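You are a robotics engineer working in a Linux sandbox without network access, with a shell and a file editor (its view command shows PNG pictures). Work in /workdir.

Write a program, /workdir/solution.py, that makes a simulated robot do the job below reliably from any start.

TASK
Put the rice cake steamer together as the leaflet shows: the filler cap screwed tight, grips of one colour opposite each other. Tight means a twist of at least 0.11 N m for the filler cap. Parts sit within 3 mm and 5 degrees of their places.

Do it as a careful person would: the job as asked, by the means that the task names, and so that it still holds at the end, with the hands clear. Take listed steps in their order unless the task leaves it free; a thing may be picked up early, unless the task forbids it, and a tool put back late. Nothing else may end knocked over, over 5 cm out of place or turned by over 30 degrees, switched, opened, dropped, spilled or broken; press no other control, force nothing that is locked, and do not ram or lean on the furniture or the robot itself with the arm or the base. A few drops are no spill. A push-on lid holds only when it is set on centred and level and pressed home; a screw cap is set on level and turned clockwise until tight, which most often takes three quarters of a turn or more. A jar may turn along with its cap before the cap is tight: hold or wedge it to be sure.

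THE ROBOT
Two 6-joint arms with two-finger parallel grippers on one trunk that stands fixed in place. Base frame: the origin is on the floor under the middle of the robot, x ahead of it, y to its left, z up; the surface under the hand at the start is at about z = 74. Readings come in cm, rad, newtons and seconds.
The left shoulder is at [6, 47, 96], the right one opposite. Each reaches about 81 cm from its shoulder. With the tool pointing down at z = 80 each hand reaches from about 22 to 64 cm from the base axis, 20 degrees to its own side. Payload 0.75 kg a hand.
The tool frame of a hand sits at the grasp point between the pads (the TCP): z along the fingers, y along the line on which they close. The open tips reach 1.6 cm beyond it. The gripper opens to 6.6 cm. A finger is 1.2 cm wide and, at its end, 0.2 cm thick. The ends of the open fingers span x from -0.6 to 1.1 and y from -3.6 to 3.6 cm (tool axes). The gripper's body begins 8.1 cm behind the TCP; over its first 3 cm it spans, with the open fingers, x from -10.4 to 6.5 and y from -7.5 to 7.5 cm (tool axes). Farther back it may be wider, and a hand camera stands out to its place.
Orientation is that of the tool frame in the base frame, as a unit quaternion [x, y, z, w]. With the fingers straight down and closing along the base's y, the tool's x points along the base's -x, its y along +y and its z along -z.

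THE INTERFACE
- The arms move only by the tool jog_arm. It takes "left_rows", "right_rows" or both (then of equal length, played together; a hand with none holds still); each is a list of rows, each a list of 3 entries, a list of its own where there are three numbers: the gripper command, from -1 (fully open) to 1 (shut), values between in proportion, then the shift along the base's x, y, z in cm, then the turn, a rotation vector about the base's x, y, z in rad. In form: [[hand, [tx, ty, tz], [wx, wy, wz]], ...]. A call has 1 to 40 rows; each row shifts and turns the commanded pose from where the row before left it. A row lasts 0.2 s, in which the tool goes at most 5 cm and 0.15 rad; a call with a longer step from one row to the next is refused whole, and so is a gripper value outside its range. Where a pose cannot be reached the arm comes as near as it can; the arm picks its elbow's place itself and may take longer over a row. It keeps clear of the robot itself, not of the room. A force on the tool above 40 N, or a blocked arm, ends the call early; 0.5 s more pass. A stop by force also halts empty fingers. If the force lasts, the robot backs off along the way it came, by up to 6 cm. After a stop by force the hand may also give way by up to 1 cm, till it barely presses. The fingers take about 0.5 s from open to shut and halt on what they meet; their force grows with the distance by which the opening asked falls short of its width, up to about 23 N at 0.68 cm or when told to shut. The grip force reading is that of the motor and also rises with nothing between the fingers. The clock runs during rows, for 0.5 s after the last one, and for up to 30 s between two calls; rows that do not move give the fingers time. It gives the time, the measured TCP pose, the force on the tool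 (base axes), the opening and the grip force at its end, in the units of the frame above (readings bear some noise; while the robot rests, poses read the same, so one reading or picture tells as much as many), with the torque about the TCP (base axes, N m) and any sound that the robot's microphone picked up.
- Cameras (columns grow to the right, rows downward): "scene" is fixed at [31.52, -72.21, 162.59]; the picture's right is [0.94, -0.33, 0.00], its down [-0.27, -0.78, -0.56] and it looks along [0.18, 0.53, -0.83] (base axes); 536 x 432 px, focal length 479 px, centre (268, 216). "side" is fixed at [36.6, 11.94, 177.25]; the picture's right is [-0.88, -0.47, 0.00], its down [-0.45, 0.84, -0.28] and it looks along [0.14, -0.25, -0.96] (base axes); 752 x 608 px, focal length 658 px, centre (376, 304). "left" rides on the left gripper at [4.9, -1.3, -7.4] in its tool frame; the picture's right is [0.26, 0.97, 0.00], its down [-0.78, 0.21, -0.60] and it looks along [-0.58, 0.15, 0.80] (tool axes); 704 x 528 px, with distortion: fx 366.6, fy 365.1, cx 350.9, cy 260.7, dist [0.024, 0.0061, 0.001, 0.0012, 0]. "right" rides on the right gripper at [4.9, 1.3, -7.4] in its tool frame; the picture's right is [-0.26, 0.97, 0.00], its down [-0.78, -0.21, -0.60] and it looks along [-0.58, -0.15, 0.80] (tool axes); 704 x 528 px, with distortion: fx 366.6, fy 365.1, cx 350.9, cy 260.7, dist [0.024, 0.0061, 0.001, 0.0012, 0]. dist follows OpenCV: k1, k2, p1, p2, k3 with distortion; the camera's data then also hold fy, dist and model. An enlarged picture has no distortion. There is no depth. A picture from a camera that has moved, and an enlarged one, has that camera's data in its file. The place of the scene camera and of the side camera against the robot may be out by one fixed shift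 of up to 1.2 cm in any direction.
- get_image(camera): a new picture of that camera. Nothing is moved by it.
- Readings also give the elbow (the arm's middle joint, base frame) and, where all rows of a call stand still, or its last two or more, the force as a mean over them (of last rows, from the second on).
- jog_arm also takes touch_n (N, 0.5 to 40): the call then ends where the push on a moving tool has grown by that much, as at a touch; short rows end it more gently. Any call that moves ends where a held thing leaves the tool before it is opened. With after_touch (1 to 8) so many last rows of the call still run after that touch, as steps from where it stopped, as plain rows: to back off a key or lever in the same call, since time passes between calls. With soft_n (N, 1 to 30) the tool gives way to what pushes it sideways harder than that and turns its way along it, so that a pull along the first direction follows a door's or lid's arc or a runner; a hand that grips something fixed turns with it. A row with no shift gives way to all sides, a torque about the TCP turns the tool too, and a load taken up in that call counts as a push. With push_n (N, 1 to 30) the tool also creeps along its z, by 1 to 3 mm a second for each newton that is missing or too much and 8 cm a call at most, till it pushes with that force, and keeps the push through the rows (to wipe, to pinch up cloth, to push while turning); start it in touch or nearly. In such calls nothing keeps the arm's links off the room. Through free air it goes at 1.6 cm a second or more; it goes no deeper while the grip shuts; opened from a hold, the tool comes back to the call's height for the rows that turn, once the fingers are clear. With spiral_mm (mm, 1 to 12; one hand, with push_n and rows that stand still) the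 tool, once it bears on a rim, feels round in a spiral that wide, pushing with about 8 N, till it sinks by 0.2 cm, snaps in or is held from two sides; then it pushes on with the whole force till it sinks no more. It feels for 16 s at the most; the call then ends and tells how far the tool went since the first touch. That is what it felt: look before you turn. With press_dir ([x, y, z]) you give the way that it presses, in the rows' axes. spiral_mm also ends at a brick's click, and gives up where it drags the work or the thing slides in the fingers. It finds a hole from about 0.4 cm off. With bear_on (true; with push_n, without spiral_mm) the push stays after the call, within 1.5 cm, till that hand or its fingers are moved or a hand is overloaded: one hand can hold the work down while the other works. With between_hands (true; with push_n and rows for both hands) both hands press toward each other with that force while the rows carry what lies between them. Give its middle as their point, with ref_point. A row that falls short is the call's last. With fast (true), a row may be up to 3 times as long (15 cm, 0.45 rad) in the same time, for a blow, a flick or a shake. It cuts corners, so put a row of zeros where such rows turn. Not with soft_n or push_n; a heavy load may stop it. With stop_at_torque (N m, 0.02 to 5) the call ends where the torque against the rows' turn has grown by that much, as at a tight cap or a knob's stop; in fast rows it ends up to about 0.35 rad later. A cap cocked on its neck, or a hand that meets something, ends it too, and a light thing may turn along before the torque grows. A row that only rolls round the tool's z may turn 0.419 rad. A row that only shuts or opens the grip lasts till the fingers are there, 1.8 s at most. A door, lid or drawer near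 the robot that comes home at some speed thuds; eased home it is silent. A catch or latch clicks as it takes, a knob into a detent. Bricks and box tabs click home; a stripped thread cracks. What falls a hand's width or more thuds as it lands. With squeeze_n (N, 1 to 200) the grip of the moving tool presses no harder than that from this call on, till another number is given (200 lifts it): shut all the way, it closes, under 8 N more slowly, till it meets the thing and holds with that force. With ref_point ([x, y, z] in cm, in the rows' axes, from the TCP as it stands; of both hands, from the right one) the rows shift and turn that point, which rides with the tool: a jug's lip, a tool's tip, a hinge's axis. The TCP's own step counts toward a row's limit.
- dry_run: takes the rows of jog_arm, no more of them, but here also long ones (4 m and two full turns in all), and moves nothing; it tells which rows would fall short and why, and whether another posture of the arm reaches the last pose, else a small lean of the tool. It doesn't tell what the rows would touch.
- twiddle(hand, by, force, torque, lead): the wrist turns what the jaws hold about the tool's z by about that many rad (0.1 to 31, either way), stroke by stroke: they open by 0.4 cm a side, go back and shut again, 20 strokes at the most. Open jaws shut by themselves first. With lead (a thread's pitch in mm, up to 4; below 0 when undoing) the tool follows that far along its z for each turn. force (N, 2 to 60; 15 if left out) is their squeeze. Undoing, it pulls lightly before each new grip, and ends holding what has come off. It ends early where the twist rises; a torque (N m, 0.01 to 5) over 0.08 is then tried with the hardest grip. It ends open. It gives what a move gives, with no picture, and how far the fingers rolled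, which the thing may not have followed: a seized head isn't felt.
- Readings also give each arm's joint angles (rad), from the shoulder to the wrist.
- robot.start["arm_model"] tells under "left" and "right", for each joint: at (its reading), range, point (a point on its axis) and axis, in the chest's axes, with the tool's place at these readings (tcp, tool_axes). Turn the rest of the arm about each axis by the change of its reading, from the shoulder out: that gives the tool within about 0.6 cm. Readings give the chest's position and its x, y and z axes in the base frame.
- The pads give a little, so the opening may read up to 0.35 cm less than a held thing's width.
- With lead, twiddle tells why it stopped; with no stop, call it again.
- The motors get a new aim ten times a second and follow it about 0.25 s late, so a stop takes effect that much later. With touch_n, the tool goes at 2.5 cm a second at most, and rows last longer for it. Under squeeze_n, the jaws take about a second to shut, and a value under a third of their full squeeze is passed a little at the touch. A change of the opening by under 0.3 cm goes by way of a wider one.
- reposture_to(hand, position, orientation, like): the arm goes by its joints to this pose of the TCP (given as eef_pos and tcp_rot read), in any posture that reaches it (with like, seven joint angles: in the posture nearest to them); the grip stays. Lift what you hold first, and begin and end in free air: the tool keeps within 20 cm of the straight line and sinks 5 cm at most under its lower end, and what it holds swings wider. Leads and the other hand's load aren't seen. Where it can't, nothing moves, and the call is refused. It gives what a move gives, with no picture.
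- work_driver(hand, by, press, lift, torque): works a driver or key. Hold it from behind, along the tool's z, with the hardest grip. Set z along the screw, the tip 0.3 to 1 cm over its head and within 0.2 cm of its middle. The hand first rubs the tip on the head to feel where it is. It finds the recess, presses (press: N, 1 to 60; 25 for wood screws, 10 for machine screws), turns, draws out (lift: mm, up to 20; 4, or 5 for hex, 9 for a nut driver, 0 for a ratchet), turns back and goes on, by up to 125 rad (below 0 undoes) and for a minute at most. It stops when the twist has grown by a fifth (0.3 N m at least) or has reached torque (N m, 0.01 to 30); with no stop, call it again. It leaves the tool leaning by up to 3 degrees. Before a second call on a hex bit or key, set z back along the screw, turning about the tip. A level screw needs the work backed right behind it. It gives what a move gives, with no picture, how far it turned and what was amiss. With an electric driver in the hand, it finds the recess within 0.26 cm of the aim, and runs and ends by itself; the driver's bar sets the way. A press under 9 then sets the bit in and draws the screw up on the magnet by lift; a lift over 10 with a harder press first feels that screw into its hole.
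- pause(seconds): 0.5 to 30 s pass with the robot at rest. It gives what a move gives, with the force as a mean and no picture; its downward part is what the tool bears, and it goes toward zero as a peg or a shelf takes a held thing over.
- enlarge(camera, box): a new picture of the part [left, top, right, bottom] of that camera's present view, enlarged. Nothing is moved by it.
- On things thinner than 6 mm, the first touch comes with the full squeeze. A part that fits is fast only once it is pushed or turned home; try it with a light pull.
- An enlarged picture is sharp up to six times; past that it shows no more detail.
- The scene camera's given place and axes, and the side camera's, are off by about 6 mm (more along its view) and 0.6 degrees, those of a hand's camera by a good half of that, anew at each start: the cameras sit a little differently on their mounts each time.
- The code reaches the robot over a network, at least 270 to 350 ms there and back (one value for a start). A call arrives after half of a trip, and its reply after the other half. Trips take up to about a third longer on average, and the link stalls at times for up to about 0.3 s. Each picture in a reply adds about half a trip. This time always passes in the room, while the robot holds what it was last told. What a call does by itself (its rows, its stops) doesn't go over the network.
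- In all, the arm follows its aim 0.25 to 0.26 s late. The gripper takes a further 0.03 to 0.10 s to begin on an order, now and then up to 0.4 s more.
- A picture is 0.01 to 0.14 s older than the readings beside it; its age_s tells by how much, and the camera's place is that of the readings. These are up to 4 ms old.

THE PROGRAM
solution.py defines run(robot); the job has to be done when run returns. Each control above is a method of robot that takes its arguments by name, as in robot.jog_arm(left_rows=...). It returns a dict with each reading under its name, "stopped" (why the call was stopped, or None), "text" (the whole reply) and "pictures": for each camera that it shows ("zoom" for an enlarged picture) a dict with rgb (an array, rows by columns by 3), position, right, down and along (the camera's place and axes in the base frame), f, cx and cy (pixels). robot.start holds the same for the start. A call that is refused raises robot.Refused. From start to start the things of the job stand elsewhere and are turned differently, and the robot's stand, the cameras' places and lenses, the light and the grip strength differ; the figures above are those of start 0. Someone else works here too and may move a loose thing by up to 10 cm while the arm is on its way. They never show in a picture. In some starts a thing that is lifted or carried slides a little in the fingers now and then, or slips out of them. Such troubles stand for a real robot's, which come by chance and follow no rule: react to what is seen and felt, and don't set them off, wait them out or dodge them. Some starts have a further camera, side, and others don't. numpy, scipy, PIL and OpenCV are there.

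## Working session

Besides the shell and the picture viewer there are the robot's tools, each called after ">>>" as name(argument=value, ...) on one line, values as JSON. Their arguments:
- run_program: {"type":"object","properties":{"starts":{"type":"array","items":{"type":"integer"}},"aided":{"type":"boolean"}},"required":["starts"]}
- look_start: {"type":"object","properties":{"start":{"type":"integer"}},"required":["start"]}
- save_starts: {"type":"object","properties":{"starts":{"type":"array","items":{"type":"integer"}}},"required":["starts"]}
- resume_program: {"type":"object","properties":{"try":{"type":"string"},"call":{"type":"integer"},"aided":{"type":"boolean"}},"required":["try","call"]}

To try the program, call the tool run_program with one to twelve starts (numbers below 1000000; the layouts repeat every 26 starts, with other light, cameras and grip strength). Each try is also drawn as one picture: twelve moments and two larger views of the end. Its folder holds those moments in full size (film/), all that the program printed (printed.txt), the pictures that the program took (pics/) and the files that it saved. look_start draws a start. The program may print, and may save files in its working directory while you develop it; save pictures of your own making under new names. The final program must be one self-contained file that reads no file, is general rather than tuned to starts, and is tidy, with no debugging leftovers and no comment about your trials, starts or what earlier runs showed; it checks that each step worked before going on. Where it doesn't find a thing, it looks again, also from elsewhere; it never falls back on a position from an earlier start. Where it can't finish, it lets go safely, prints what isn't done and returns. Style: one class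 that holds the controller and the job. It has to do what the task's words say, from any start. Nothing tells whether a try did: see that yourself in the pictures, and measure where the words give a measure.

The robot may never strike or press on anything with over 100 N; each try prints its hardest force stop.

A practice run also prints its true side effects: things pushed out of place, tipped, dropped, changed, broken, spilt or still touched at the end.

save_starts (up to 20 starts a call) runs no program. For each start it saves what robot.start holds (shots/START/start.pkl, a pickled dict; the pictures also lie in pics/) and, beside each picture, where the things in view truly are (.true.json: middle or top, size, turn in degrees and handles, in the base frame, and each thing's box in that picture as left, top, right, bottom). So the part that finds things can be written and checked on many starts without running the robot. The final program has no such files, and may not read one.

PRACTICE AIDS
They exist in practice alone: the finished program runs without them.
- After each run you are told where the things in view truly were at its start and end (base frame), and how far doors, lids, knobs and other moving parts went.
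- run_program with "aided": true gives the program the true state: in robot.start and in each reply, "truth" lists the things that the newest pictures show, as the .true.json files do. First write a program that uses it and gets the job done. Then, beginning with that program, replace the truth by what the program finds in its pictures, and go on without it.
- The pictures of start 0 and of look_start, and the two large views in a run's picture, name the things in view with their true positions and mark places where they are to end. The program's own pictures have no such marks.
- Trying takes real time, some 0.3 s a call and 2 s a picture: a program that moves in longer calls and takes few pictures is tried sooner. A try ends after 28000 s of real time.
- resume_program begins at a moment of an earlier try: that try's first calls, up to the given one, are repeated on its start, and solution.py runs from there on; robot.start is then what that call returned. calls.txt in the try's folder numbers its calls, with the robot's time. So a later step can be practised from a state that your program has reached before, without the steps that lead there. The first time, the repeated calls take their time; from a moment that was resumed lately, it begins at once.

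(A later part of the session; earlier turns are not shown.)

```bash
cd /workdir && cat src/a_head.py
```

```text
"""Assemble the rice cake steamer with two soft arms and their hand cameras.

Lengths are in cm, angles in rad. A thing's place is the middle of its foot.
"""
from copy import copy, deepcopy
from itertools import chain, product
from types import SimpleNamespace as Record

import cv2
import numpy as np
from numpy.linalg import norm
from scipy import ndimage, optimize
from scipy.sparse.csgraph import dijkstra
from scipy.spatial import cKDTree
from scipy.spatial.transform import Rotation

TABLE, TABLE_WIDTH, LEAFLET_EDGE = 74.0, 130.0, 74.5
FIELD = (26, -82), (84, 70)  # corners of the area that is searched
UP = np.array([0.0, 0.0, 1.0])
MIDDLE = np.array([46.0, 0.0, TABLE])  # both hands reach here

# radius, height: the outline. width: what the fingers close on. tip: how high over the
# foot the fingertips stay. pad: how far beyond the TCP the part's axis crosses the pads.
SHAPES = {
    'pot': Record(radius=9.8, height=8.5, bore=9.27),
    'guard': Record(radius=9.1, height=2.6, width=1.76, tip=0.75, pad=0.8),
    'lid': Record(radius=9.8, height=5.8, width=2.4, tip=2.25, pad=0.8),
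    'cap': Record(radius=1.75, height=1.9, width=3.5, tip=0.55, pad=1.0),
    'seal': Record(radius=1.9, height=1.2, width=3.8, tip=0.2, pad=1.1),
    'tube': Record(radius=1.4, height=12.0, width=2.8, tip=9.4, pad=0.2),
    'grip': Record(radius=1.85, height=5.5, width=3.7, tip=3.3, pad=0.4),
    'nozzle': Record(radius=0.9, height=4.47),
    'neck': Record(radius=1.2, height=1.74),
}
LEDGE, GUARD_PLATE = 4.6, 0.42
SPIGOT, LID_PLATE, FLANGE_TOP, NECK_TOP = 1.0, 1.33, 2.0, 3.07
NOZZLE_CIRCLE, NOZZLE_RADIUS = 5.8, 0.9
GUARD_DOTS, DOT_RADIUS = ((2.8, 8), (5.0, 16), (7.2, 24)), 0.17
RACK_BOARD, PEG_TOP, GRIP_SEAM, GRAIN = 1.2, 79.0, 0.6, 0.05

JOINTS = [0, 1, 3, 4, 5, 6]
HEAVY_JOINTS = np.array([False, True, True, False, False, False])
WRIST_TO_TOOL = np.array([[0.0, 0.0, 1.0], [0.0, 1.0, 0.0], [-1.0, 0.0, 0.0]])
FULL_OPENING, FINGER_END, FINGER_HEEL = 6.6, 1.6, 1.0
ERROR_SPREAD = np.array([0.03, 0.012, 0.012, 0.08, 0.04, 0.05, 0.7, 0.4, 0.35, 0.005, 0.007] + [0.3, 0.25, 0.4] + [0.005] * 3)
STRETCH = 59.6  # greatest distance from shoulder to wrist that is asked for

# kind, colour, how many
PARTS = (('cap', None, 1), ('grip', 'green', 2), ('grip', 'purple', 2), ('tube', None, 4),
         ('pot', None, 1), ('lid', None, 1), ('guard', None, 1), ('seal', None, 4))
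# Tool poses to survey from: reach, height, and in degrees the bearing toward the middle, swing and tilt.
SURVEY = ((30, 113, 60, 0, -8), (30, 113, 40, 0, -8), (30, 113, 20, 0, -8), (30, 113, 8, -20, -8),
          (30, 113, -24, 0, -8), (45, 104, -12, -25, -10), (45, 104, 7, -30, -10), (48, 102, 10, 35, 0),
          (42, 108, 22, -30, 12), (48, 102, 36, 30, -12), (46, 104, 52, -20, 5))
# Tool poses about a disc to calibrate from: how far short of it, height, swing and tilt.
CLOSE_UPS = ((12, 98, 0, 0), (10, 96, 1.0, 0), (10, 96, -1.0, 0), (7, 92, 0, 0.5), (8, 92, 0.5, 0.25), (8, 92, -0.5, 0.25))
OVERLOOKS = ((12, 103, 0, 0), (14, 105, 0.6, 0.1), (14, 105, -0.6, 0.1))
INSTALL_TILTS, HOP_TILTS = (0, 10, 20, 28), (0, 10, 20, 28, 36, 44, 50)
# What it costs, a hop being about 3, to leave a part so far from the right shoulder.
COST_OF_REACH = (30, 38, 54, 62, 64, 68, 72, 100), (2.0, 0.0, 0.0, 2.0, 4.0, 5.0, 10.0, 20.0)
GUARD_REACH, WORK_REACH, HOOK_DEPTH, LONGEST_PUSH = 63.0, 57.5, 2.2, 15.0
SHOULDER_LIMIT, WRIST_LIMIT = 1.2, 2.1
TIGHT_TWIST, CAP_PUSH, CAP_START, PITCH, STROKE = 0.2, 5.0, 0.32, 0.2, 2.55
WIGGLE, SINK_PER_CIRCLE = 0.15, 0.14
PLAY_TO_TAKE, PLAY_TO_LEAVE = 1.7, 1.0  # how much wider than a part the fingers open
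STILL = np.zeros(3), np.zeros(3)


# ---------------------------------------------------------------- geometry

def rot(vector):
    return cv2.Rodrigues(np.asarray(vector, float))[0]


def rotvec(matrix):
    return Rotation.from_matrix(matrix).as_rotvec()


def turn(axis, angle):
    """Rotation about the x (0), y (1) or z (2) axis."""
    c, s = np.cos(angle), np.sin(angle)
    return np.array([[[1, 0, 0], [0, c, -s], [0, s, c]],
                     [[c, 0, s], [0, 1, 0], [-s, 0, c]],
                     [[c, -s, 0], [s, c, 0], [0, 0, 1]]][axis])


def orient(azimuth, tilt=0.0):
    """Tool axes with the fingers down, leaning out by tilt toward azimuth; the jaws close level."""
    return turn(2, azimuth) @ turn(1, np.pi / 2 - tilt) @ WRIST_TO_TOOL


def bearing(vector):
    return np.arctan2(vector[1], vector[0])


def heading(angle):
    return np.stack([np.cos(angle), np.sin(angle), np.zeros_like(angle)], -1)


def ring(radius, z, count, phase=0.0):
    return radius * heading(phase + np.arange(count) * 2 * np.pi / count) + z * UP


def apart(a, b):
    """Level distance."""
    return norm(a[..., :2] - b[..., :2], axis=-1)


def off_segment(point, a, b):
    """Level distance of a point from the segments a-b."""
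    way, to = (b - a)[..., :2], (point - a)[..., :2]
    share = np.clip((way * to).sum(-1) / ((way * way).sum(-1) + 1e-9), 0, 1)
    return norm(to - share[..., None] * way, axis=-1)


def make_thing(kind, colour, p):
    return Record(kind=kind, colour=colour, p=p, axes=np.eye(3), seat=None, load=0, lost=False, tried=[])


def cheapest(plans):
    return min(filter(None, plans), key=lambda plan: plan.cost, default=None)


def berth(thing):
    """How far a loose thing has to stay from the middle of the pot or of a disc."""
    return SHAPES['pot'].radius + SHAPES[thing.kind].radius + (3.5 if thing.kind == 'grip' else 1.5)


def hover(thing):
    """How far over their hold on a thing the fingertips are clear of it."""
    return 2.5 if thing.kind == 'lid' else SHAPES[thing.kind].height - SHAPES[thing.kind].tip + 1.2


def nozzles(lid):
    """Where the four nozzles stand on the lid's plate."""
    return lid.p + ring(NOZZLE_CIRCLE, LID_PLATE, 4) @ lid.axes.T


# ---------------------------------------------------------------- the arm

def make_arm(model, chest):
    """Link lengths from the arm model; a mirrored arm's joints are given the usual signs."""
    side = np.sign(model['axis'][0][2])
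    sign = np.array([side, 1, 1, side, 1, side])
    point, at = np.array(model['point']) + chest, np.array(model['at'])[JOINTS] * sign
    shoulder, elbow, wrist = point[1], point[3], point[5]
    upper = elbow - shoulder
    return Record(
        shoulder=shoulder, lean=np.eye(3), offsets=np.zeros(6), upper=norm(upper), fore=norm(wrist - elbow),
        hand=norm(np.array(model['tcp']) + chest - wrist),
        rise=np.arctan2(upper[2], upper @ heading(at[0])) + at[1])


def set_errors(arm, errors):
    """Sets how the real arm differs from the ideal one: joint zeros, its base's pose, its camera's mount."""
    arm.errors, arm.offsets = errors, errors[:6]
    arm.shoulder, arm.lean = arm.ideal.shoulder + errors[6:9], rot([*errors[9:11], 0])
    arm.mount = arm.ideal.mount[0] + errors[11:14], rot(errors[14:]) @ arm.ideal.mount[1]


def elbow_of(arm, q):
    q = q + arm.offsets
    rise = arm.rise - q[1]
    return arm.shoulder + arm.upper * arm.lean @ (np.cos(rise) * heading(q[0]) + np.sin(rise) * UP)


def forward(arm, q):
    elbow, q = elbow_of(arm, q), q + arm.offsets
    fore = arm.lean @ turn(2, q[0]) @ turn(1, q[1] + q[2] - np.pi / 2)
    R = fore @ turn(0, q[3]) @ turn(1, q[4]) @ turn(0, q[5]) @ WRIST_TO_TOOL
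    return elbow + arm.fore * fore[:, 0] + arm.hand * R[:, 2], R


def inverse(arm, p, R):
    """Joint angles with the elbow up; a wrist out of reach is drawn in."""
    w = (p - arm.hand * R[:, 2] - arm.shoulder) @ arm.lean
    d = min(norm(w), arm.upper + arm.fore - 0.02)
    pitch = np.arctan2(w[2], np.hypot(w[0], w[1]))
    upper = pitch + np.arccos((d * d + arm.upper ** 2 - arm.fore ** 2) / (2 * d * arm.upper))
    fore = pitch - np.arccos((d * d + arm.fore ** 2 - arm.upper ** 2) / (2 * d * arm.fore))
    M = (arm.lean @ turn(2, bearing(w)) @ turn(1, -fore)).T @ R @ WRIST_TO_TOOL.T
    way = -1 if M[2, 0] > 0 else 1
    return np.array([bearing(w), arm.rise - upper, np.pi / 2 - fore - arm.rise + upper,
                     np.arctan2(way * M[1, 0], -way * M[2, 0]), way * np.arccos(np.clip(M[0, 0], -1, 1)),
                     np.arctan2(way * M[0, 1], way * M[0, 2])]) - arm.offsets


def jacobian(arm, q, offset):
    """How a point that rides with the tool shifts, and how the tool turns, with each joint."""
    p, R = forward(arm, q)
    poses = [forward(arm, q + 1e-4 * unit) for unit in np.eye(6)]
    return np.array([np.r_[at - p + (axes - R) @ offset, rotvec(axes @ R.T)] for at, axes in poses]).T / 1e-4


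def strain(arm, p, R):
    """A cost that grows as the arm nears its full stretch or its limits, or its wrist gets straight."""
    stretch, q = norm(p - arm.hand * R[:, 2] - arm.shoulder), inverse(arm, p, R)
    if stretch > STRETCH or q[1] > SHOULDER_LIMIT or not 0.2 < q[4] < WRIST_LIMIT:
        return np.inf
    return 0.25 * max(stretch - 56.5, 0) ** 2 + 3 * max(0.45 - q[4], 0)


def within_reach(arm, p, R):
    """The same TCP place, drawn in toward the shoulder if the wrist cannot get there."""
    w = p - arm.hand * R[:, 2] - arm.shoulder
    out = np.hypot(w[0], w[1]) - np.sqrt(STRETCH ** 2 - w[2] ** 2)
    return p - max(out, 0.0) * heading(bearing(w))


def droop(arm, q):
    """Per joint, how far it hangs off its aim, and the half-width of its friction band."""
    p, R = forward(arm, q)
    out = [(at - arm.shoulder) @ heading(q[0]) for at in (elbow_of(arm, q), p - arm.hand * R[:, 2], p)]
    load = 0.094 * out[0] + 0.092 * out[1] + 0.035 * out[2]
    sag = np.array([0, 0.0036 * load, 0.003, 0, 0, 0])
    band = np.array([0.0025, 0.0095 + 0.00145 * load, 0.008, 0.0025, 0.0037, 0.004])
    return sag, band


def hand_outline(opening):
    """Points on the fingers, the gripper's body and its cameras, in the tool frame."""
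    points = []
    for back in np.arange(0.0, 9.8, 1.2):
        for side in (-1, 1):
            for x in (-0.55 - 0.04 * back, max(FINGER_HEEL, 0.55 + 0.24 * back)):
                for y in (0.0, 0.25 + 0.2 * back, 0.25 + 0.4 * back):
                    points.append((x, side * (opening / 2 + y), FINGER_END - back))
    for z, wide in ((-8.1, 5.5), (-11.1, 5.5), (-15.0, 3.0), (-20.0, 3.0)):
        points += [(x, y, z) for x in (-3.0, -1.0, 1.0, 3.0) for y in np.linspace(-wide, wide, 7)]
    points += [(x, y, z) for x in np.linspace(-10.4, -4.5, 4) for y in (-2.4, 0, 2.4) for z in (-8.1, -12)]
    points += [(x, y, z) for x in (3.8, 5.2, 6.5) for y in (-2.6, -1, 1, 2.6) for z in (-7.2, -10.5)]
    return np.array(points)


def gaps(points, solids):
    """Least distance of the points from each upright hollow cylinder (x, y, bore, radius, top)."""
    d = np.hypot(points[:, :1] - solids[:, 0], points[:, 1:2] - solids[:, 1])
    beside, above = np.maximum(d - solids[:, 3], solids[:, 2] - d), points[:, 2:] - solids[:, 4]
    return np.where((beside > 0) & (above > 0), np.hypot(beside, above), np.maximum(beside, above)).min(0)


def solids_of(thing):
    x, y, z = thing.p
    shape = SHAPES[thing.kind]
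    if thing.kind == 'pot':
        return [(x, y, shape.bore, shape.radius, z + shape.height)]
    if thing.kind == 'guard':
        return [(x, y, -9, shape.radius, z + GUARD_PLATE), (x, y, -9, shape.width / 2, z + shape.height)]
    if thing.kind == 'lid':
        return [(x, y, -9, shape.radius, z + LID_PLATE), (x, y, -9, shape.width / 2, z + NECK_TOP)] + [
            (n[0], n[1], -9, NOZZLE_RADIUS, z + shape.height) for n in nozzles(thing)]
    return [(x, y, -9, shape.radius, z + shape.height)]


def underside(kind):
    """Points on a carried thing that may meet something, about its foot."""
    radius = SHAPES[kind].radius
    if radius > 5:
        return np.vstack([ring(r, 0, int(4 * r)) for r in (radius, 0.7 * radius, 0.35 * radius)])
    return np.vstack([ring(radius, z, 8) for z in (0, SHAPES[kind].height / 2)])
```

```bash
cd /workdir && cat src/b_vision.py
```

```text
# ---------------------------------------------------------------- seeing

def ramp(value, low, high):
    return np.clip((value - low) / (high - low), 0, 1)


# Each cue is a function of log(red/green), log(blue/green) and log brightness, with the
# table's colour taken as grey. It falls by 1 or more across a clear edge of its kind.
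CUES = {
    'red': lambda u, v, light: ramp(u - np.maximum(v, 0), 0.3, 0.6),
    'green': lambda u, v, light: ramp(-u, 0.25, 0.5),
    'purple': lambda u, v, light: ramp(v, 0.4, 0.7),
    'yellow': lambda u, v, light: ramp(v, -0.1, -0.3) * ramp(abs(u + 0.03), 0.2, 0.12),
    'brass': lambda u, v, light: ramp(v, -0.05, -0.3),
    'metal': lambda u, v, light: ramp(v - u, 0.04, 0.18) * ramp(abs(u + v), 0.35, 0.2),
    'dark': lambda u, v, light: -light / 0.55,
    'bright': lambda u, v, light: light / 0.25,
}
# The edges that show of each kind: cue (None for the thing's own colour), radius, lower and upper end.
OUTLINES = {
    'pot': [('bright', 9.8, 8.5, 8.5), ('dark', 9.27, 8.5, 8.5), ('metal', 9.8, 8.5, 8.5)],
    'guard': [('metal', 9.1, 0.42, 0.42), ('dark', 0.88, 0.42, 2.48)],
    'lid': [('metal', 9.8, 1.33, 1.33), ('dark', 0.935, 3.07, 3.07), ('brass', 1.66, 1.33, 2.0)],
    'nozzle': [('dark', 0.615, 4.47, 4.47)],
    'neck': [('dark', 0.935, 1.74, 1.74)],
    'cap': [('red', 1.72, 0.12, 1.8)],
    'seal': [('dark', 1.88, 0.1, 1.1), ('dark', -1.01, 0.1, 1.1)],
    'tube': [('dark', 0.97, 12.0, 12.0), ('yellow', 1.38, 0.12, 12.0), ('bright', 1.36, 12.0, 12.0)],
    'grip': [(None, 1.83, 0.12, 5.5), ('dark', 1.45, 5.5, 5.5)],
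}


def cue(name, colour):
    red, green, blue = np.moveaxis(np.log(colour[..., :3] + 8), -1, 0)
    return CUES[name](red - green, blue - green, (red + green + blue) / 3)


def marks_of(thing, detail=True):
    """What shows of a thing, as (cue, radius, low, high, centres) in its own frame.

    A mark is the outline of a cylinder, of a hole (radius below 0) or of a flat disc.
    With detail, a disc's last mark tells how it is turned.
    """
    marks = [(name or thing.colour, *sizes, np.zeros((1, 3))) for name, *sizes in OUTLINES[thing.kind]]
    if thing.load or (thing.seat and thing.kind in ('seal', 'grip')):
        marks = marks[:1]
    if detail and thing.kind == 'guard':
        marks.append(('dark', DOT_RADIUS, 0, 0, np.vstack([ring(r, GUARD_PLATE, count) for r, count in GUARD_DOTS])))
    if detail and thing.kind == 'lid':
        marks.append((*OUTLINES['nozzle' if thing.load < 5 else 'seal'][0], ring(NOZZLE_CIRCLE, LID_PLATE, 4)))
    return marks


def contour(mark, eye, density):
    """Samples of a mark as seen from each eye (thing's frame): point, outward, along, shows."""
    _, radius, low, high, centres = mark
    sign, radius = np.sign(radius), abs(radius)
    count = int(np.clip(density * np.sqrt(radius), 4, 4 * density))
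    out = np.tile(ring(1.0, 0, count, 0.1), (len(centres), 1))
    rim = np.repeat(centres, count, 0) + radius * out
    sight = eye[:, None] - rim
    facing = sign * (sight * out).sum(-1) > 0
    if low == high:
        parts = [(rim + high * UP, out, np.cross(UP, out), sight[..., 2] > high + 0.15 * norm(sight, axis=-1))]
    else:
        parts = []
        for z, other, way in ((high, low, 1), (low, high, -1)):
            shows = facing != (way * (sight[..., 2] - z) > 0)
            if sign < 0:
                through = rim + sight * ((other - z) / (sight[..., 2:] - z + 1e-6))
                shows &= apart(through, centres[0]) < radius
            parts.append((rim + z * UP, (sign * out + way * UP) / 2 ** 0.5, np.cross(UP, out), shows))
        if sign > 0 and high - low > radius:
            levels = np.linspace(low, high, int(density * np.sqrt(high - low) / 4) + 2)[1:-1]
            distance = np.hypot(eye[:, :1], eye[:, 1:2])
            spread = np.arccos(np.minimum(radius / (distance + 1e-6), 1)) * np.repeat([-1, 1], len(levels))
            side = heading(np.arctan2(eye[:, 1:2], eye[:, :1]) + spread)
            parts.append((radius * side + np.tile(levels, 2)[:, None] * UP, side, UP, distance + 0 * spread > radius))
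    vectors = [np.concatenate([np.broadcast_to(part[k], part[3].shape + (3,)) for part in parts], 1)
               for k in range(3)]
    return *vectors, np.concatenate([part[3] for part in parts], 1)


def project(view, points):
    x = (points - view.eye) @ view.axes
    depth = np.maximum(x[..., 2], 0.2)
    x, y = np.clip(x[..., 0] / depth, -3, 3), np.clip(x[..., 1] / depth, -3, 3)
    k1, k2, p1, p2, _ = view.dist
    r2 = x * x + y * y
    k = 1 + r2 * (k1 + k2 * np.minimum(r2, 2))
    return np.stack([x * k + 2 * p1 * x * y + p2 * (r2 + 2 * x * x),
                     y * k + 2 * p2 * x * y + p1 * (r2 + 2 * y * y)], -1) * view.focal + view.centre


def colours(view, pixels):
    """Balanced red, green and blue at rows of pixels, and last whether the view is clear there."""
    found = cv2.remap(view.image, pixels.astype(np.float32), None, cv2.INTER_LINEAR)
    return found * np.float32([*view.arm.balance, 1])


def cover(view, points, margin):
    """Marks the outline of a convex body, given in pixels, as not clear."""
    hull = cv2.convexHull(np.clip(points, -9000, 9000).astype(np.int32))
    hidden = cv2.fillConvexPoly(np.zeros(view.image.shape[:2], np.uint8), hull, 1)
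    view.image[cv2.polylines(hidden, [hull], True, 1, 2 * margin) > 0, 3] = 0


def camera_of(picture):
    axes = np.array([picture[key] for key in ('right', 'down', 'along')]).T
    return np.array(picture['position']), Rotation.from_matrix(axes).as_matrix()


def make_view(arm, picture, opening):
    """A hand camera's picture with the fingers masked, and the motor angles at which it was taken."""
    rgb = cv2.GaussianBlur(np.float32(picture['rgb']), (0, 0), 0.6)
    eye, axes = camera_of(picture)
    R = axes @ arm.ideal.mount[1].T
    view = Record(
        arm=arm, q=inverse(arm.ideal, eye - R @ arm.ideal.mount[0], R),
        image=np.dstack([rgb, np.ones(rgb.shape[:2], np.float32)]),
        focal=np.array([picture['f'], picture.get('fy', picture['f'])]),
        centre=np.array([picture['cx'], picture['cy']]) - 0.5, dist=picture.get('dist', np.zeros(5)))
    view.eye, view.axes = arm.mount
    for side in (-1, 1):
        tip, root = (project(view, np.array([(x, side * (opening / 2 + y), FINGER_END - back)
                                             for x in (-0.55, 0.55 + 0.3 * back) for y in (0, 0.25 + 0.5 * back)]))
                     for back in (0, 5))
        cover(view, np.vstack([tip, tip + 8 * (root - tip)]), 7)
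    place_camera(view)
    return view


def altered(record, **changes):
    return Record(**{**vars(record), **changes})


def place_camera(view):
    view.p, view.R = forward(view.arm, view.q)
    view.eye, view.axes = view.p + view.R @ view.arm.mount[0], view.R @ view.arm.mount[1]


def blocked(points, eye, solids):
    """Which points an upright cylinder (x, y, bore, radius, top) hides from the eye."""
    hidden = np.zeros(points.shape[:-1], bool)
    sight = eye - points
    level = (sight[..., :2] ** 2).sum(-1) + 1e-9
    for x, y, bore, radius, top in solids:
        to = np.array([x, y]) - points[..., :2]
        middle = (to * sight[..., :2]).sum(-1) / level
        half = middle ** 2 - ((to ** 2).sum(-1) - radius ** 2) / level
        enter, leave = middle - np.sqrt(abs(half)), middle + np.sqrt(abs(half))
        share = np.where(enter > 0, enter, leave if bore > 0 else 0)
        hidden |= (half > 0) & (leave > 0) & (share < 1) & (points[..., 2] + share * sight[..., 2] < top - 0.1)
    return hidden


def match(view, marks, places, axes, reach, density=12, solids=()):
    """For each pose of a thing, how well its marks fit the picture, and how much of them is in view.

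    The picture is compared at reach inside and outside each edge.
    """
    axes = np.broadcast_to(axes, places.shape + (3,))
    eye = np.einsum('hi,hij->hj', view.eye - places, axes)
    total, seen, whole = np.zeros((3, len(places)))
    for mark in marks:
        point, out, _, shows = contour(mark, eye, density)
        step = min(reach, 0.6 * abs(mark[1]), 0.25 if mark[0] == 'bright' else reach)
        inner, outer = (places[:, None] + (point + way * step * out) @ axes.swapaxes(1, 2) for way in (-1, 1))
        inside, outside = colours(view, project(view, inner)), colours(view, project(view, outer))
        clear = shows & (inside[..., 3] + outside[..., 3] > 1.99) & ~blocked(outer, view.eye, solids)
        weight = 1 / np.sqrt(shows.sum(1) + 1.0)
        total += weight * (clear * np.clip(cue(mark[0], inside) - cue(mark[0], outside), -0.3, 1)).sum(1)
        seen += weight * clear.sum(1)
        whole += weight * shows.sum(1)
    return total / (seen + 1e-6), seen / (whole + 1e-6)


def edges(view, marks, p, axes, span, solids=()):
    """Looks across each sample of the marks for its edge, up to span units off.

    A unit is a pixel, or GRAIN on the thing if that is more. Gives the samples (thing's frame),
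    their normals (units per pixel) and edge pixels, and which were found.
    """
    steps = np.arange(-span - 3, span + 3.1, 0.5)
    found = []
    for mark in marks:
        point, out, along, shows = (part[0] for part in contour(mark, ((view.eye - p) @ axes)[None], 30))
        point, out, along = point[shows], out[shows], along[shows]
        if not len(point):
            continue
        at, outward, ahead = (project(view, p + (point + 0.02 * way) @ axes.T) for way in (0, out, along))
        unit = np.clip(GRAIN * view.focal[0] / norm(p + point @ axes.T - view.eye, axis=1), 1, 4)[:, None]
        normal = (ahead - at)[:, ::-1] * [1, -1]
        normal *= unit * (np.sign(((outward - at) * normal).sum(1)) / (norm(normal, axis=1) + 1e-9))[:, None]
        profile = colours(view, at[:, None] + steps[:, None] * normal[:, None])
        value, slope = cue(mark[0], profile), norm(profile[:, 2:, :3] - profile[:, :-2, :3], axis=-1)
        fall = np.clip(value[:, :-8] - value[:, 8:], 0, 1)[:, 1:-1]
        peak = (slope[:, 4:-4] >= slope[:, 3:-5]) & (slope[:, 4:-4] > slope[:, 5:-3])
        merit = peak * (fall > 0.3) * fall * np.sqrt(slope[:, 4:-4]) / (1 + (steps[5:-5] / span) ** 2)
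        rows, best = np.arange(len(at)), merit.argmax(1) + 4
        before, top, after = (slope[rows, best + k] for k in (-1, 0, 1))
        offset = steps[best + 1] + 0.25 * np.clip((after - before) / (2 * top - before - after + 1e-6), -1, 1)
        clear = profile[:, len(steps) // 2 - 6:len(steps) // 2 + 7, 3].min(1) > 0.99
        clear &= ~blocked(p + (point + 0.1 * out) @ axes.T, view.eye, solids)
        hit = (merit.max(1) > 0) & (profile[rows, best + 4, 3] > 0.99)
        found.append([part[clear] for part in (point, normal / unit ** 2, at + offset[:, None] * normal, hit)])
    nothing = [np.zeros((0, k)) for k in (3, 2, 2)] + [np.zeros(0, bool)]
    return [np.concatenate(part) for part in zip(nothing, *found)]


def nudge(p, axes, change, frame, pivot):
    """Poses shifted by change[..., :3] and turned by change[..., 3:] about the pivot, in the frame's axes."""
    turned = Rotation.from_rotvec(change[..., 3:] @ frame.T).as_matrix()
    return pivot + turned @ (p - pivot) + change[..., :3] @ frame.T, turned @ axes


def fit(view, marks, p, axes, spread, frame=np.eye(3), pivot=None, solids=(), spans=(6, 3, 2)):
    """Draws a pose onto the edges in the picture. spread: how far each shift and turn may go.

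    The result has the pose, the share of the edges in view that agree, and their count.
    """
    pivot, free = p if pivot is None else pivot, np.flatnonzero(spread)
    scale, x = np.eye(6)[free] * spread, np.zeros(len(free))
    for span in spans:
        point, normal, pixel, hit = edges(view, marks, *nudge(p, axes, x @ scale, frame, pivot), span, solids)

        def misses(x):
            place, turned = nudge(p, axes, x @ scale, frame, pivot)
            return ((project(view, place + point @ turned.T) - pixel) * normal).sum(1)[hit]

        if hit.sum() < 8:
            return Record(p=p, axes=axes, share=0.0, count=0)
        for _ in range(4):
            miss = misses(x)
            slope = np.array([misses(x + 1e-3 * unit) - miss for unit in np.eye(len(x))]) / 1e-3
            weight = 1 / (1 + (miss / (0.25 * span)) ** 2)
            x = x - np.linalg.solve((slope * weight) @ slope.T + np.eye(len(x)), slope @ (weight * miss) + x)
    good = (abs(misses(x)) < 1.2).sum()
    place, turned = nudge(p, axes, x @ scale, frame, pivot)
    return Record(p=place, axes=turned, share=good / len(hit), count=good)


def scan(view, marks, p, axes, reach, widths, frame=np.eye(3), pivot=None, solids=()):
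    """The best pose on a grid of changes. widths: {index of a shift or turn: (half-width, step)}."""
    grid = np.meshgrid(*(step * np.arange(-round(half / step), round(half / step) + 1)
                         for half, step in widths.values()))
    change = np.zeros((grid[0].size, 6))
    change[:, list(widths)] = np.stack([values.ravel() for values in grid], 1)
    places, turned = nudge(p, axes, change, frame, p if pivot is None else pivot)
    score, seen = match(view, marks, places, turned, reach, 10, solids)
    best = (score * ramp(seen, 0.0, 0.3) * (2 + seen)).argmax()
    return Record(p=places[best], axes=turned[best], score=score[best], seen=seen[best])


def own_solids(thing, p, axes):
    """The parts of a thing that may hide its other marks."""
    return solids_of(altered(thing, p=p, axes=axes))[2:]


def measure(view, thing, within, solids=(), rise=0.0, lean=0.0):
    """The pose of a thing that stands within some distance of where it is thought to be."""
    step, plain = max(0.15, within / 12), marks_of(thing, False)
    pose = found = scan(view, plain, thing.p, thing.axes, 0.25, {0: (within, step), 1: (within, step)}, solids=solids)
    spread, turns = [0.5, 0.5, rise, lean, lean, 0], {'guard': (np.pi / 8, 0.015), 'lid': (np.pi / 4, 0.04)}
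    if thing.kind in turns:
        pose = fit(view, plain, pose.p, pose.axes, [0.5, 0.5, 0, 0, 0, 0], solids=solids)
        pose = scan(view, marks_of(thing)[-1:], pose.p, pose.axes, 0.25,
                    {0: (0.24, 0.12), 1: (0.24, 0.12), 5: turns[thing.kind]}, solids=solids)
        spread[5], solids = 0.1, [*solids, *own_solids(thing, pose.p, pose.axes)]
    spans = (3, 2) if thing.kind == 'guard' and not lean else (6, 3, 2)
    pose = fit(view, marks_of(thing), pose.p, pose.axes, spread, solids=solids, spans=spans)
    return altered(pose, score=found.score, seen=found.seen)


def measure_held(view, thing, hold):
    """The pose of a part between the fingers, where it can slide and pivot about the line of the pads."""
    p, axes = view.p + view.R @ hold.foot, view.R @ hold.axes
    about = dict(frame=view.R, pivot=view.p + SHAPES[thing.kind].pad * view.R[:, 2], solids=own_solids(thing, p, axes))
    pivots = 0.002 if thing.kind == 'cap' else 0.03
    marks, spread = marks_of(thing), [0.2, 0.08, 0.15, 0.003, pivots, 0.02]
    if thing.kind in ('cap', 'tube', 'grip'):
        view = altered(view, image=np.dstack([view.image[..., :3], np.ones_like(view.image[..., 3])]))
    found = scan(view, marks, p, axes, 0.15, {0: (0.8, 0.16), 2: (0.8, 0.2), 4: (5 * pivots, 0.04)}, **about)
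    kept, slid = (fit(view, marks, *start, spread, spans=(9, 5, 3), **about)
                  for start in ((p, axes), (found.p, found.axes)))
    return slid if slid.count > 1.1 * kept.count + 2 else kept


def measure_seated(view, thing, entry, solids):
    """The pose of a part that should be in its seat, but may be stuck up to entry higher or askew.

    The result tells whether it sits. A grip slides freely, and its seam may pass for its lower edge.
    """
    if SHAPES[thing.kind].radius > 5:
        pose, most_lean = measure(view, thing, 1.0, solids, rise=0.6, lean=0.1), 0.035
    else:
        marks, lean = marks_of(thing), 0.03 * (thing.kind == 'tube')
        found = scan(view, marks, thing.p + entry / 2 * UP, np.eye(3), 0.2, {2: (entry / 2 + 0.3, 0.1)}, solids=solids)
        pose, most_lean = fit(view, marks, found.p, found.axes, [0.04, 0.04, 0.3, lean, lean, 0], solids=solids), 0.08
    low = abs(pose.p[2] - thing.p[2]) < 0.35 + GRIP_SEAM * (thing.kind == 'grip')
    return altered(pose, sits=low and apart(pose.p, thing.p) < 0.7 and pose.axes[2, 2] > np.cos(most_lean))


def level_grid(low, high, step, z):
    x, y = np.meshgrid(np.arange(low[0], high[0], step), np.arange(low[1], high[1], step))
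    return np.c_[x.ravel(), y.ravel(), np.full(x.size, z)]


def starting_places(kind):
    return level_grid(*FIELD, 0.35, TABLE + RACK_BOARD * (kind == 'tube'))


def resting_places(kind, solids, low, high):
    """A fine grid of the places where a thing could stand: on the table or a broad solid, also about a thin one."""
    places, radius = level_grid(low, high, 0.35, TABLE), SHAPES[kind].radius
    for solid in sorted(solids, key=lambda solid: solid[4]):
        distance, (bore, outer, top) = apart(places, solid), solid[2:]
        if bore < 0 and radius < outer - 1:
            places[distance < outer - radius + 0.6, 2] = top
        inner = 0.5 if outer < radius - 0.3 else bore + 0.6 - radius
        places = places[(places[:, 2] > top - 0.3) | (distance < inner) | (distance > outer + radius - 0.6)]
    return places


def detect(view, thing, places, least=0.5):
    """Where among the places (a fine level grid) something like the thing stands upright, best first."""
    marks = marks_of(thing, detail=False)
    name, radius, _, top, centres = marks[0]
    kept = []
    for first in range(0, len(places), 20000):
        part = places[first:first + 20000]
        score, seen = match(view, [(name, radius, top, top, centres)], part, np.eye(3), 0.35, 3)
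        kept.append(part[(score > 0.3) & (seen > 0.45)])
    places = np.vstack(kept)[:30000]
    if not len(places):
        return []
    score, seen = match(view, marks, places, np.eye(3), 0.3)
    score, found = score * ramp(seen, 0.2, 0.6), []
    while score.max() > least and len(found) < 8:
        found.append(Record(p=places[score.argmax()], score=score.max(), seen=seen[score.argmax()]))
        score[apart(places, found[-1].p) < 1.5 * SHAPES[thing.kind].radius] = 0
    return found


def find(views, thing, places, count, solids):
    """The places, at most so many, where all views together show such a thing past the solids."""
    radius = SHAPES[thing.kind].radius
    places = np.array([f.p for view in views for f in detect(view, thing, places[apart(places, view.eye) < 62], 0.4)])
    if not len(places):
        return []
    total, weights = np.zeros((2, len(places)))
    for view in views:
        score, seen = match(view, marks_of(thing, False), places, np.eye(3), 0.3, solids=solids)
        weight = ramp(seen, 0.3, 0.9) * np.minimum(30 / norm(places - view.eye, axis=1), 1) ** 2
        total, weights = total + score * weight, weights + weight
    score, found = total / (weights + 0.15), []
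    while score.max() > 0.38 and len(found) < count:
        found.append(places[score.argmax()])
        score[apart(places, found[-1]) < 1.7 * radius] = 0
    return found


def white_balance(views):
    """The gains that make the table grey."""
    places = level_grid((42, -45), (72, 45), 1.0, TABLE)[None]
    found = np.vstack([cv2.remap(view.image, np.float32(project(view, places)), None, cv2.INTER_LINEAR)[0]
                       for view in views])
    found = np.log(found[found[:, 3] > 0.99, :3] + 1)
    return np.exp(np.median(found.mean(1, keepdims=True) - found, 0))


def table_edge(views, start, outward, along):
    """How far the table's colour goes on from a line (start + along) in the direction outward."""
    steps = np.arange(0, 60, 0.5)
    places = start + steps[:, None, None] * outward + along
    found = np.hstack([colours(view, project(view, places)) * (apart(places, view.eye) < 55)[..., None]
                       for view in views])
    logs = np.log(found[..., :3] + 8)
    grey = norm(logs - logs.mean(-1, keepdims=True), axis=-1) < 0.07
    clear = found[..., 3] > 0.99
    ended = (grey & clear).sum(1) <= 0.35 * clear.sum(1)
    return steps[np.argmax(np.r_[ended[:-2] & ended[1:-1], True])]


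def sightings_of(view, thing, p, axes=np.eye(3)):
    """Rays, in the camera's axes, to the landmarks of a thing that the view shows at p."""
    if thing.kind == 'guard':
        points, error = ring(GUARD_DOTS[-1][0], GUARD_PLATE, 8), 0.0012
    elif thing.kind == 'lid':
        points, error = ring(NOZZLE_CIRCLE, SHAPES['lid'].height, 4), 0.002
    else:
        points, error = [SHAPES[thing.kind].height * (0.5 if thing.kind in ('cap', 'seal') else 1) * UP], 0.003
    foot = TABLE + RACK_BOARD * (thing.kind == 'tube')
    return [Record(view=view, label=f'{thing.kind} {thing.colour}', height=foot + point[2], error=error,
                   ray=(p + axes @ point - view.eye) @ view.axes) for point in points]


def calibrate(arms, views, sightings, tolerances):
    """Finds the arms' errors with which all views agree on where the landmarks are.

    Sightings are paired with their nearest likes, under ever tighter tolerances; the tool
    is taken to be within some millimetres of where it reads. Gives the typical miss.
    """
    rays, heights, errors = (np.array([getattr(s, key) for s in sightings]) for key in ('ray', 'height', 'error'))
    source = np.array([[view is s.view for view in views].index(True) for s in sightings])
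    labels, errors = np.array([s.label for s in sightings]), errors * norm(rays, axis=1)
    read = np.array([forward(view.arm.ideal, view.q)[0] for view in views])

    def landmarks(x):
        for arm, part in zip(arms, x.reshape(len(arms), -1)):
            set_errors(arm, part * ERROR_SPREAD)
        for view in views:
            place_camera(view)
        eyes = np.array([view.eye for view in views])[source]
        ways = np.einsum('nij,nj->ni', np.array([view.axes for view in views])[source], rays)
        return eyes + ways * ((heights - eyes[:, 2]) / ways[:, 2])[:, None]

    def misses(x):
        places = landmarks(x)
        return np.r_[((places[a] - places[b])[:, :2] / spread).ravel(), np.ravel([view.p for view in views] - read)]

    x = np.concatenate([arm.errors / ERROR_SPREAD for arm in arms])
    for tolerance in tolerances:
        places = landmarks(x)
        distance = apart(places[:, None], places[None]) + 1e3 * (labels[:, None] != labels[None])
        nearest = np.zeros(distance.shape, bool)
        for index in np.unique(source):
            members = np.flatnonzero(source == index)
            nearest[np.arange(len(places)), members[distance[:, members].argmin(1)]] = True
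        paired = nearest & nearest.T & (distance < 3 * tolerance + 0.3)
        a, b = np.nonzero(np.triu(paired, 1))
        spread = np.sqrt(errors[a] ** 2 + errors[b] ** 2 + (tolerance / 2) ** 2)[:, None]
        for _ in range(3):
            miss = misses(x)
            slope = np.array([misses(x + 1e-3 * unit) - miss for unit in np.eye(len(x))]) / 1e-3
            trust = 4 / paired.sum(1)[a] / (1 + (miss[:2 * len(a)].reshape(-1, 2) ** 2).sum(1) / 2)
            weight = np.r_[np.repeat(trust, 2), np.full(read.size, 30 / len(views))]
            x = x - np.linalg.solve((slope * weight) @ slope.T + np.eye(len(x)), slope @ (weight * miss) + x)
    places = landmarks(x)
    return np.median(apart(places[a], places[b])) if len(a) else np.inf
```

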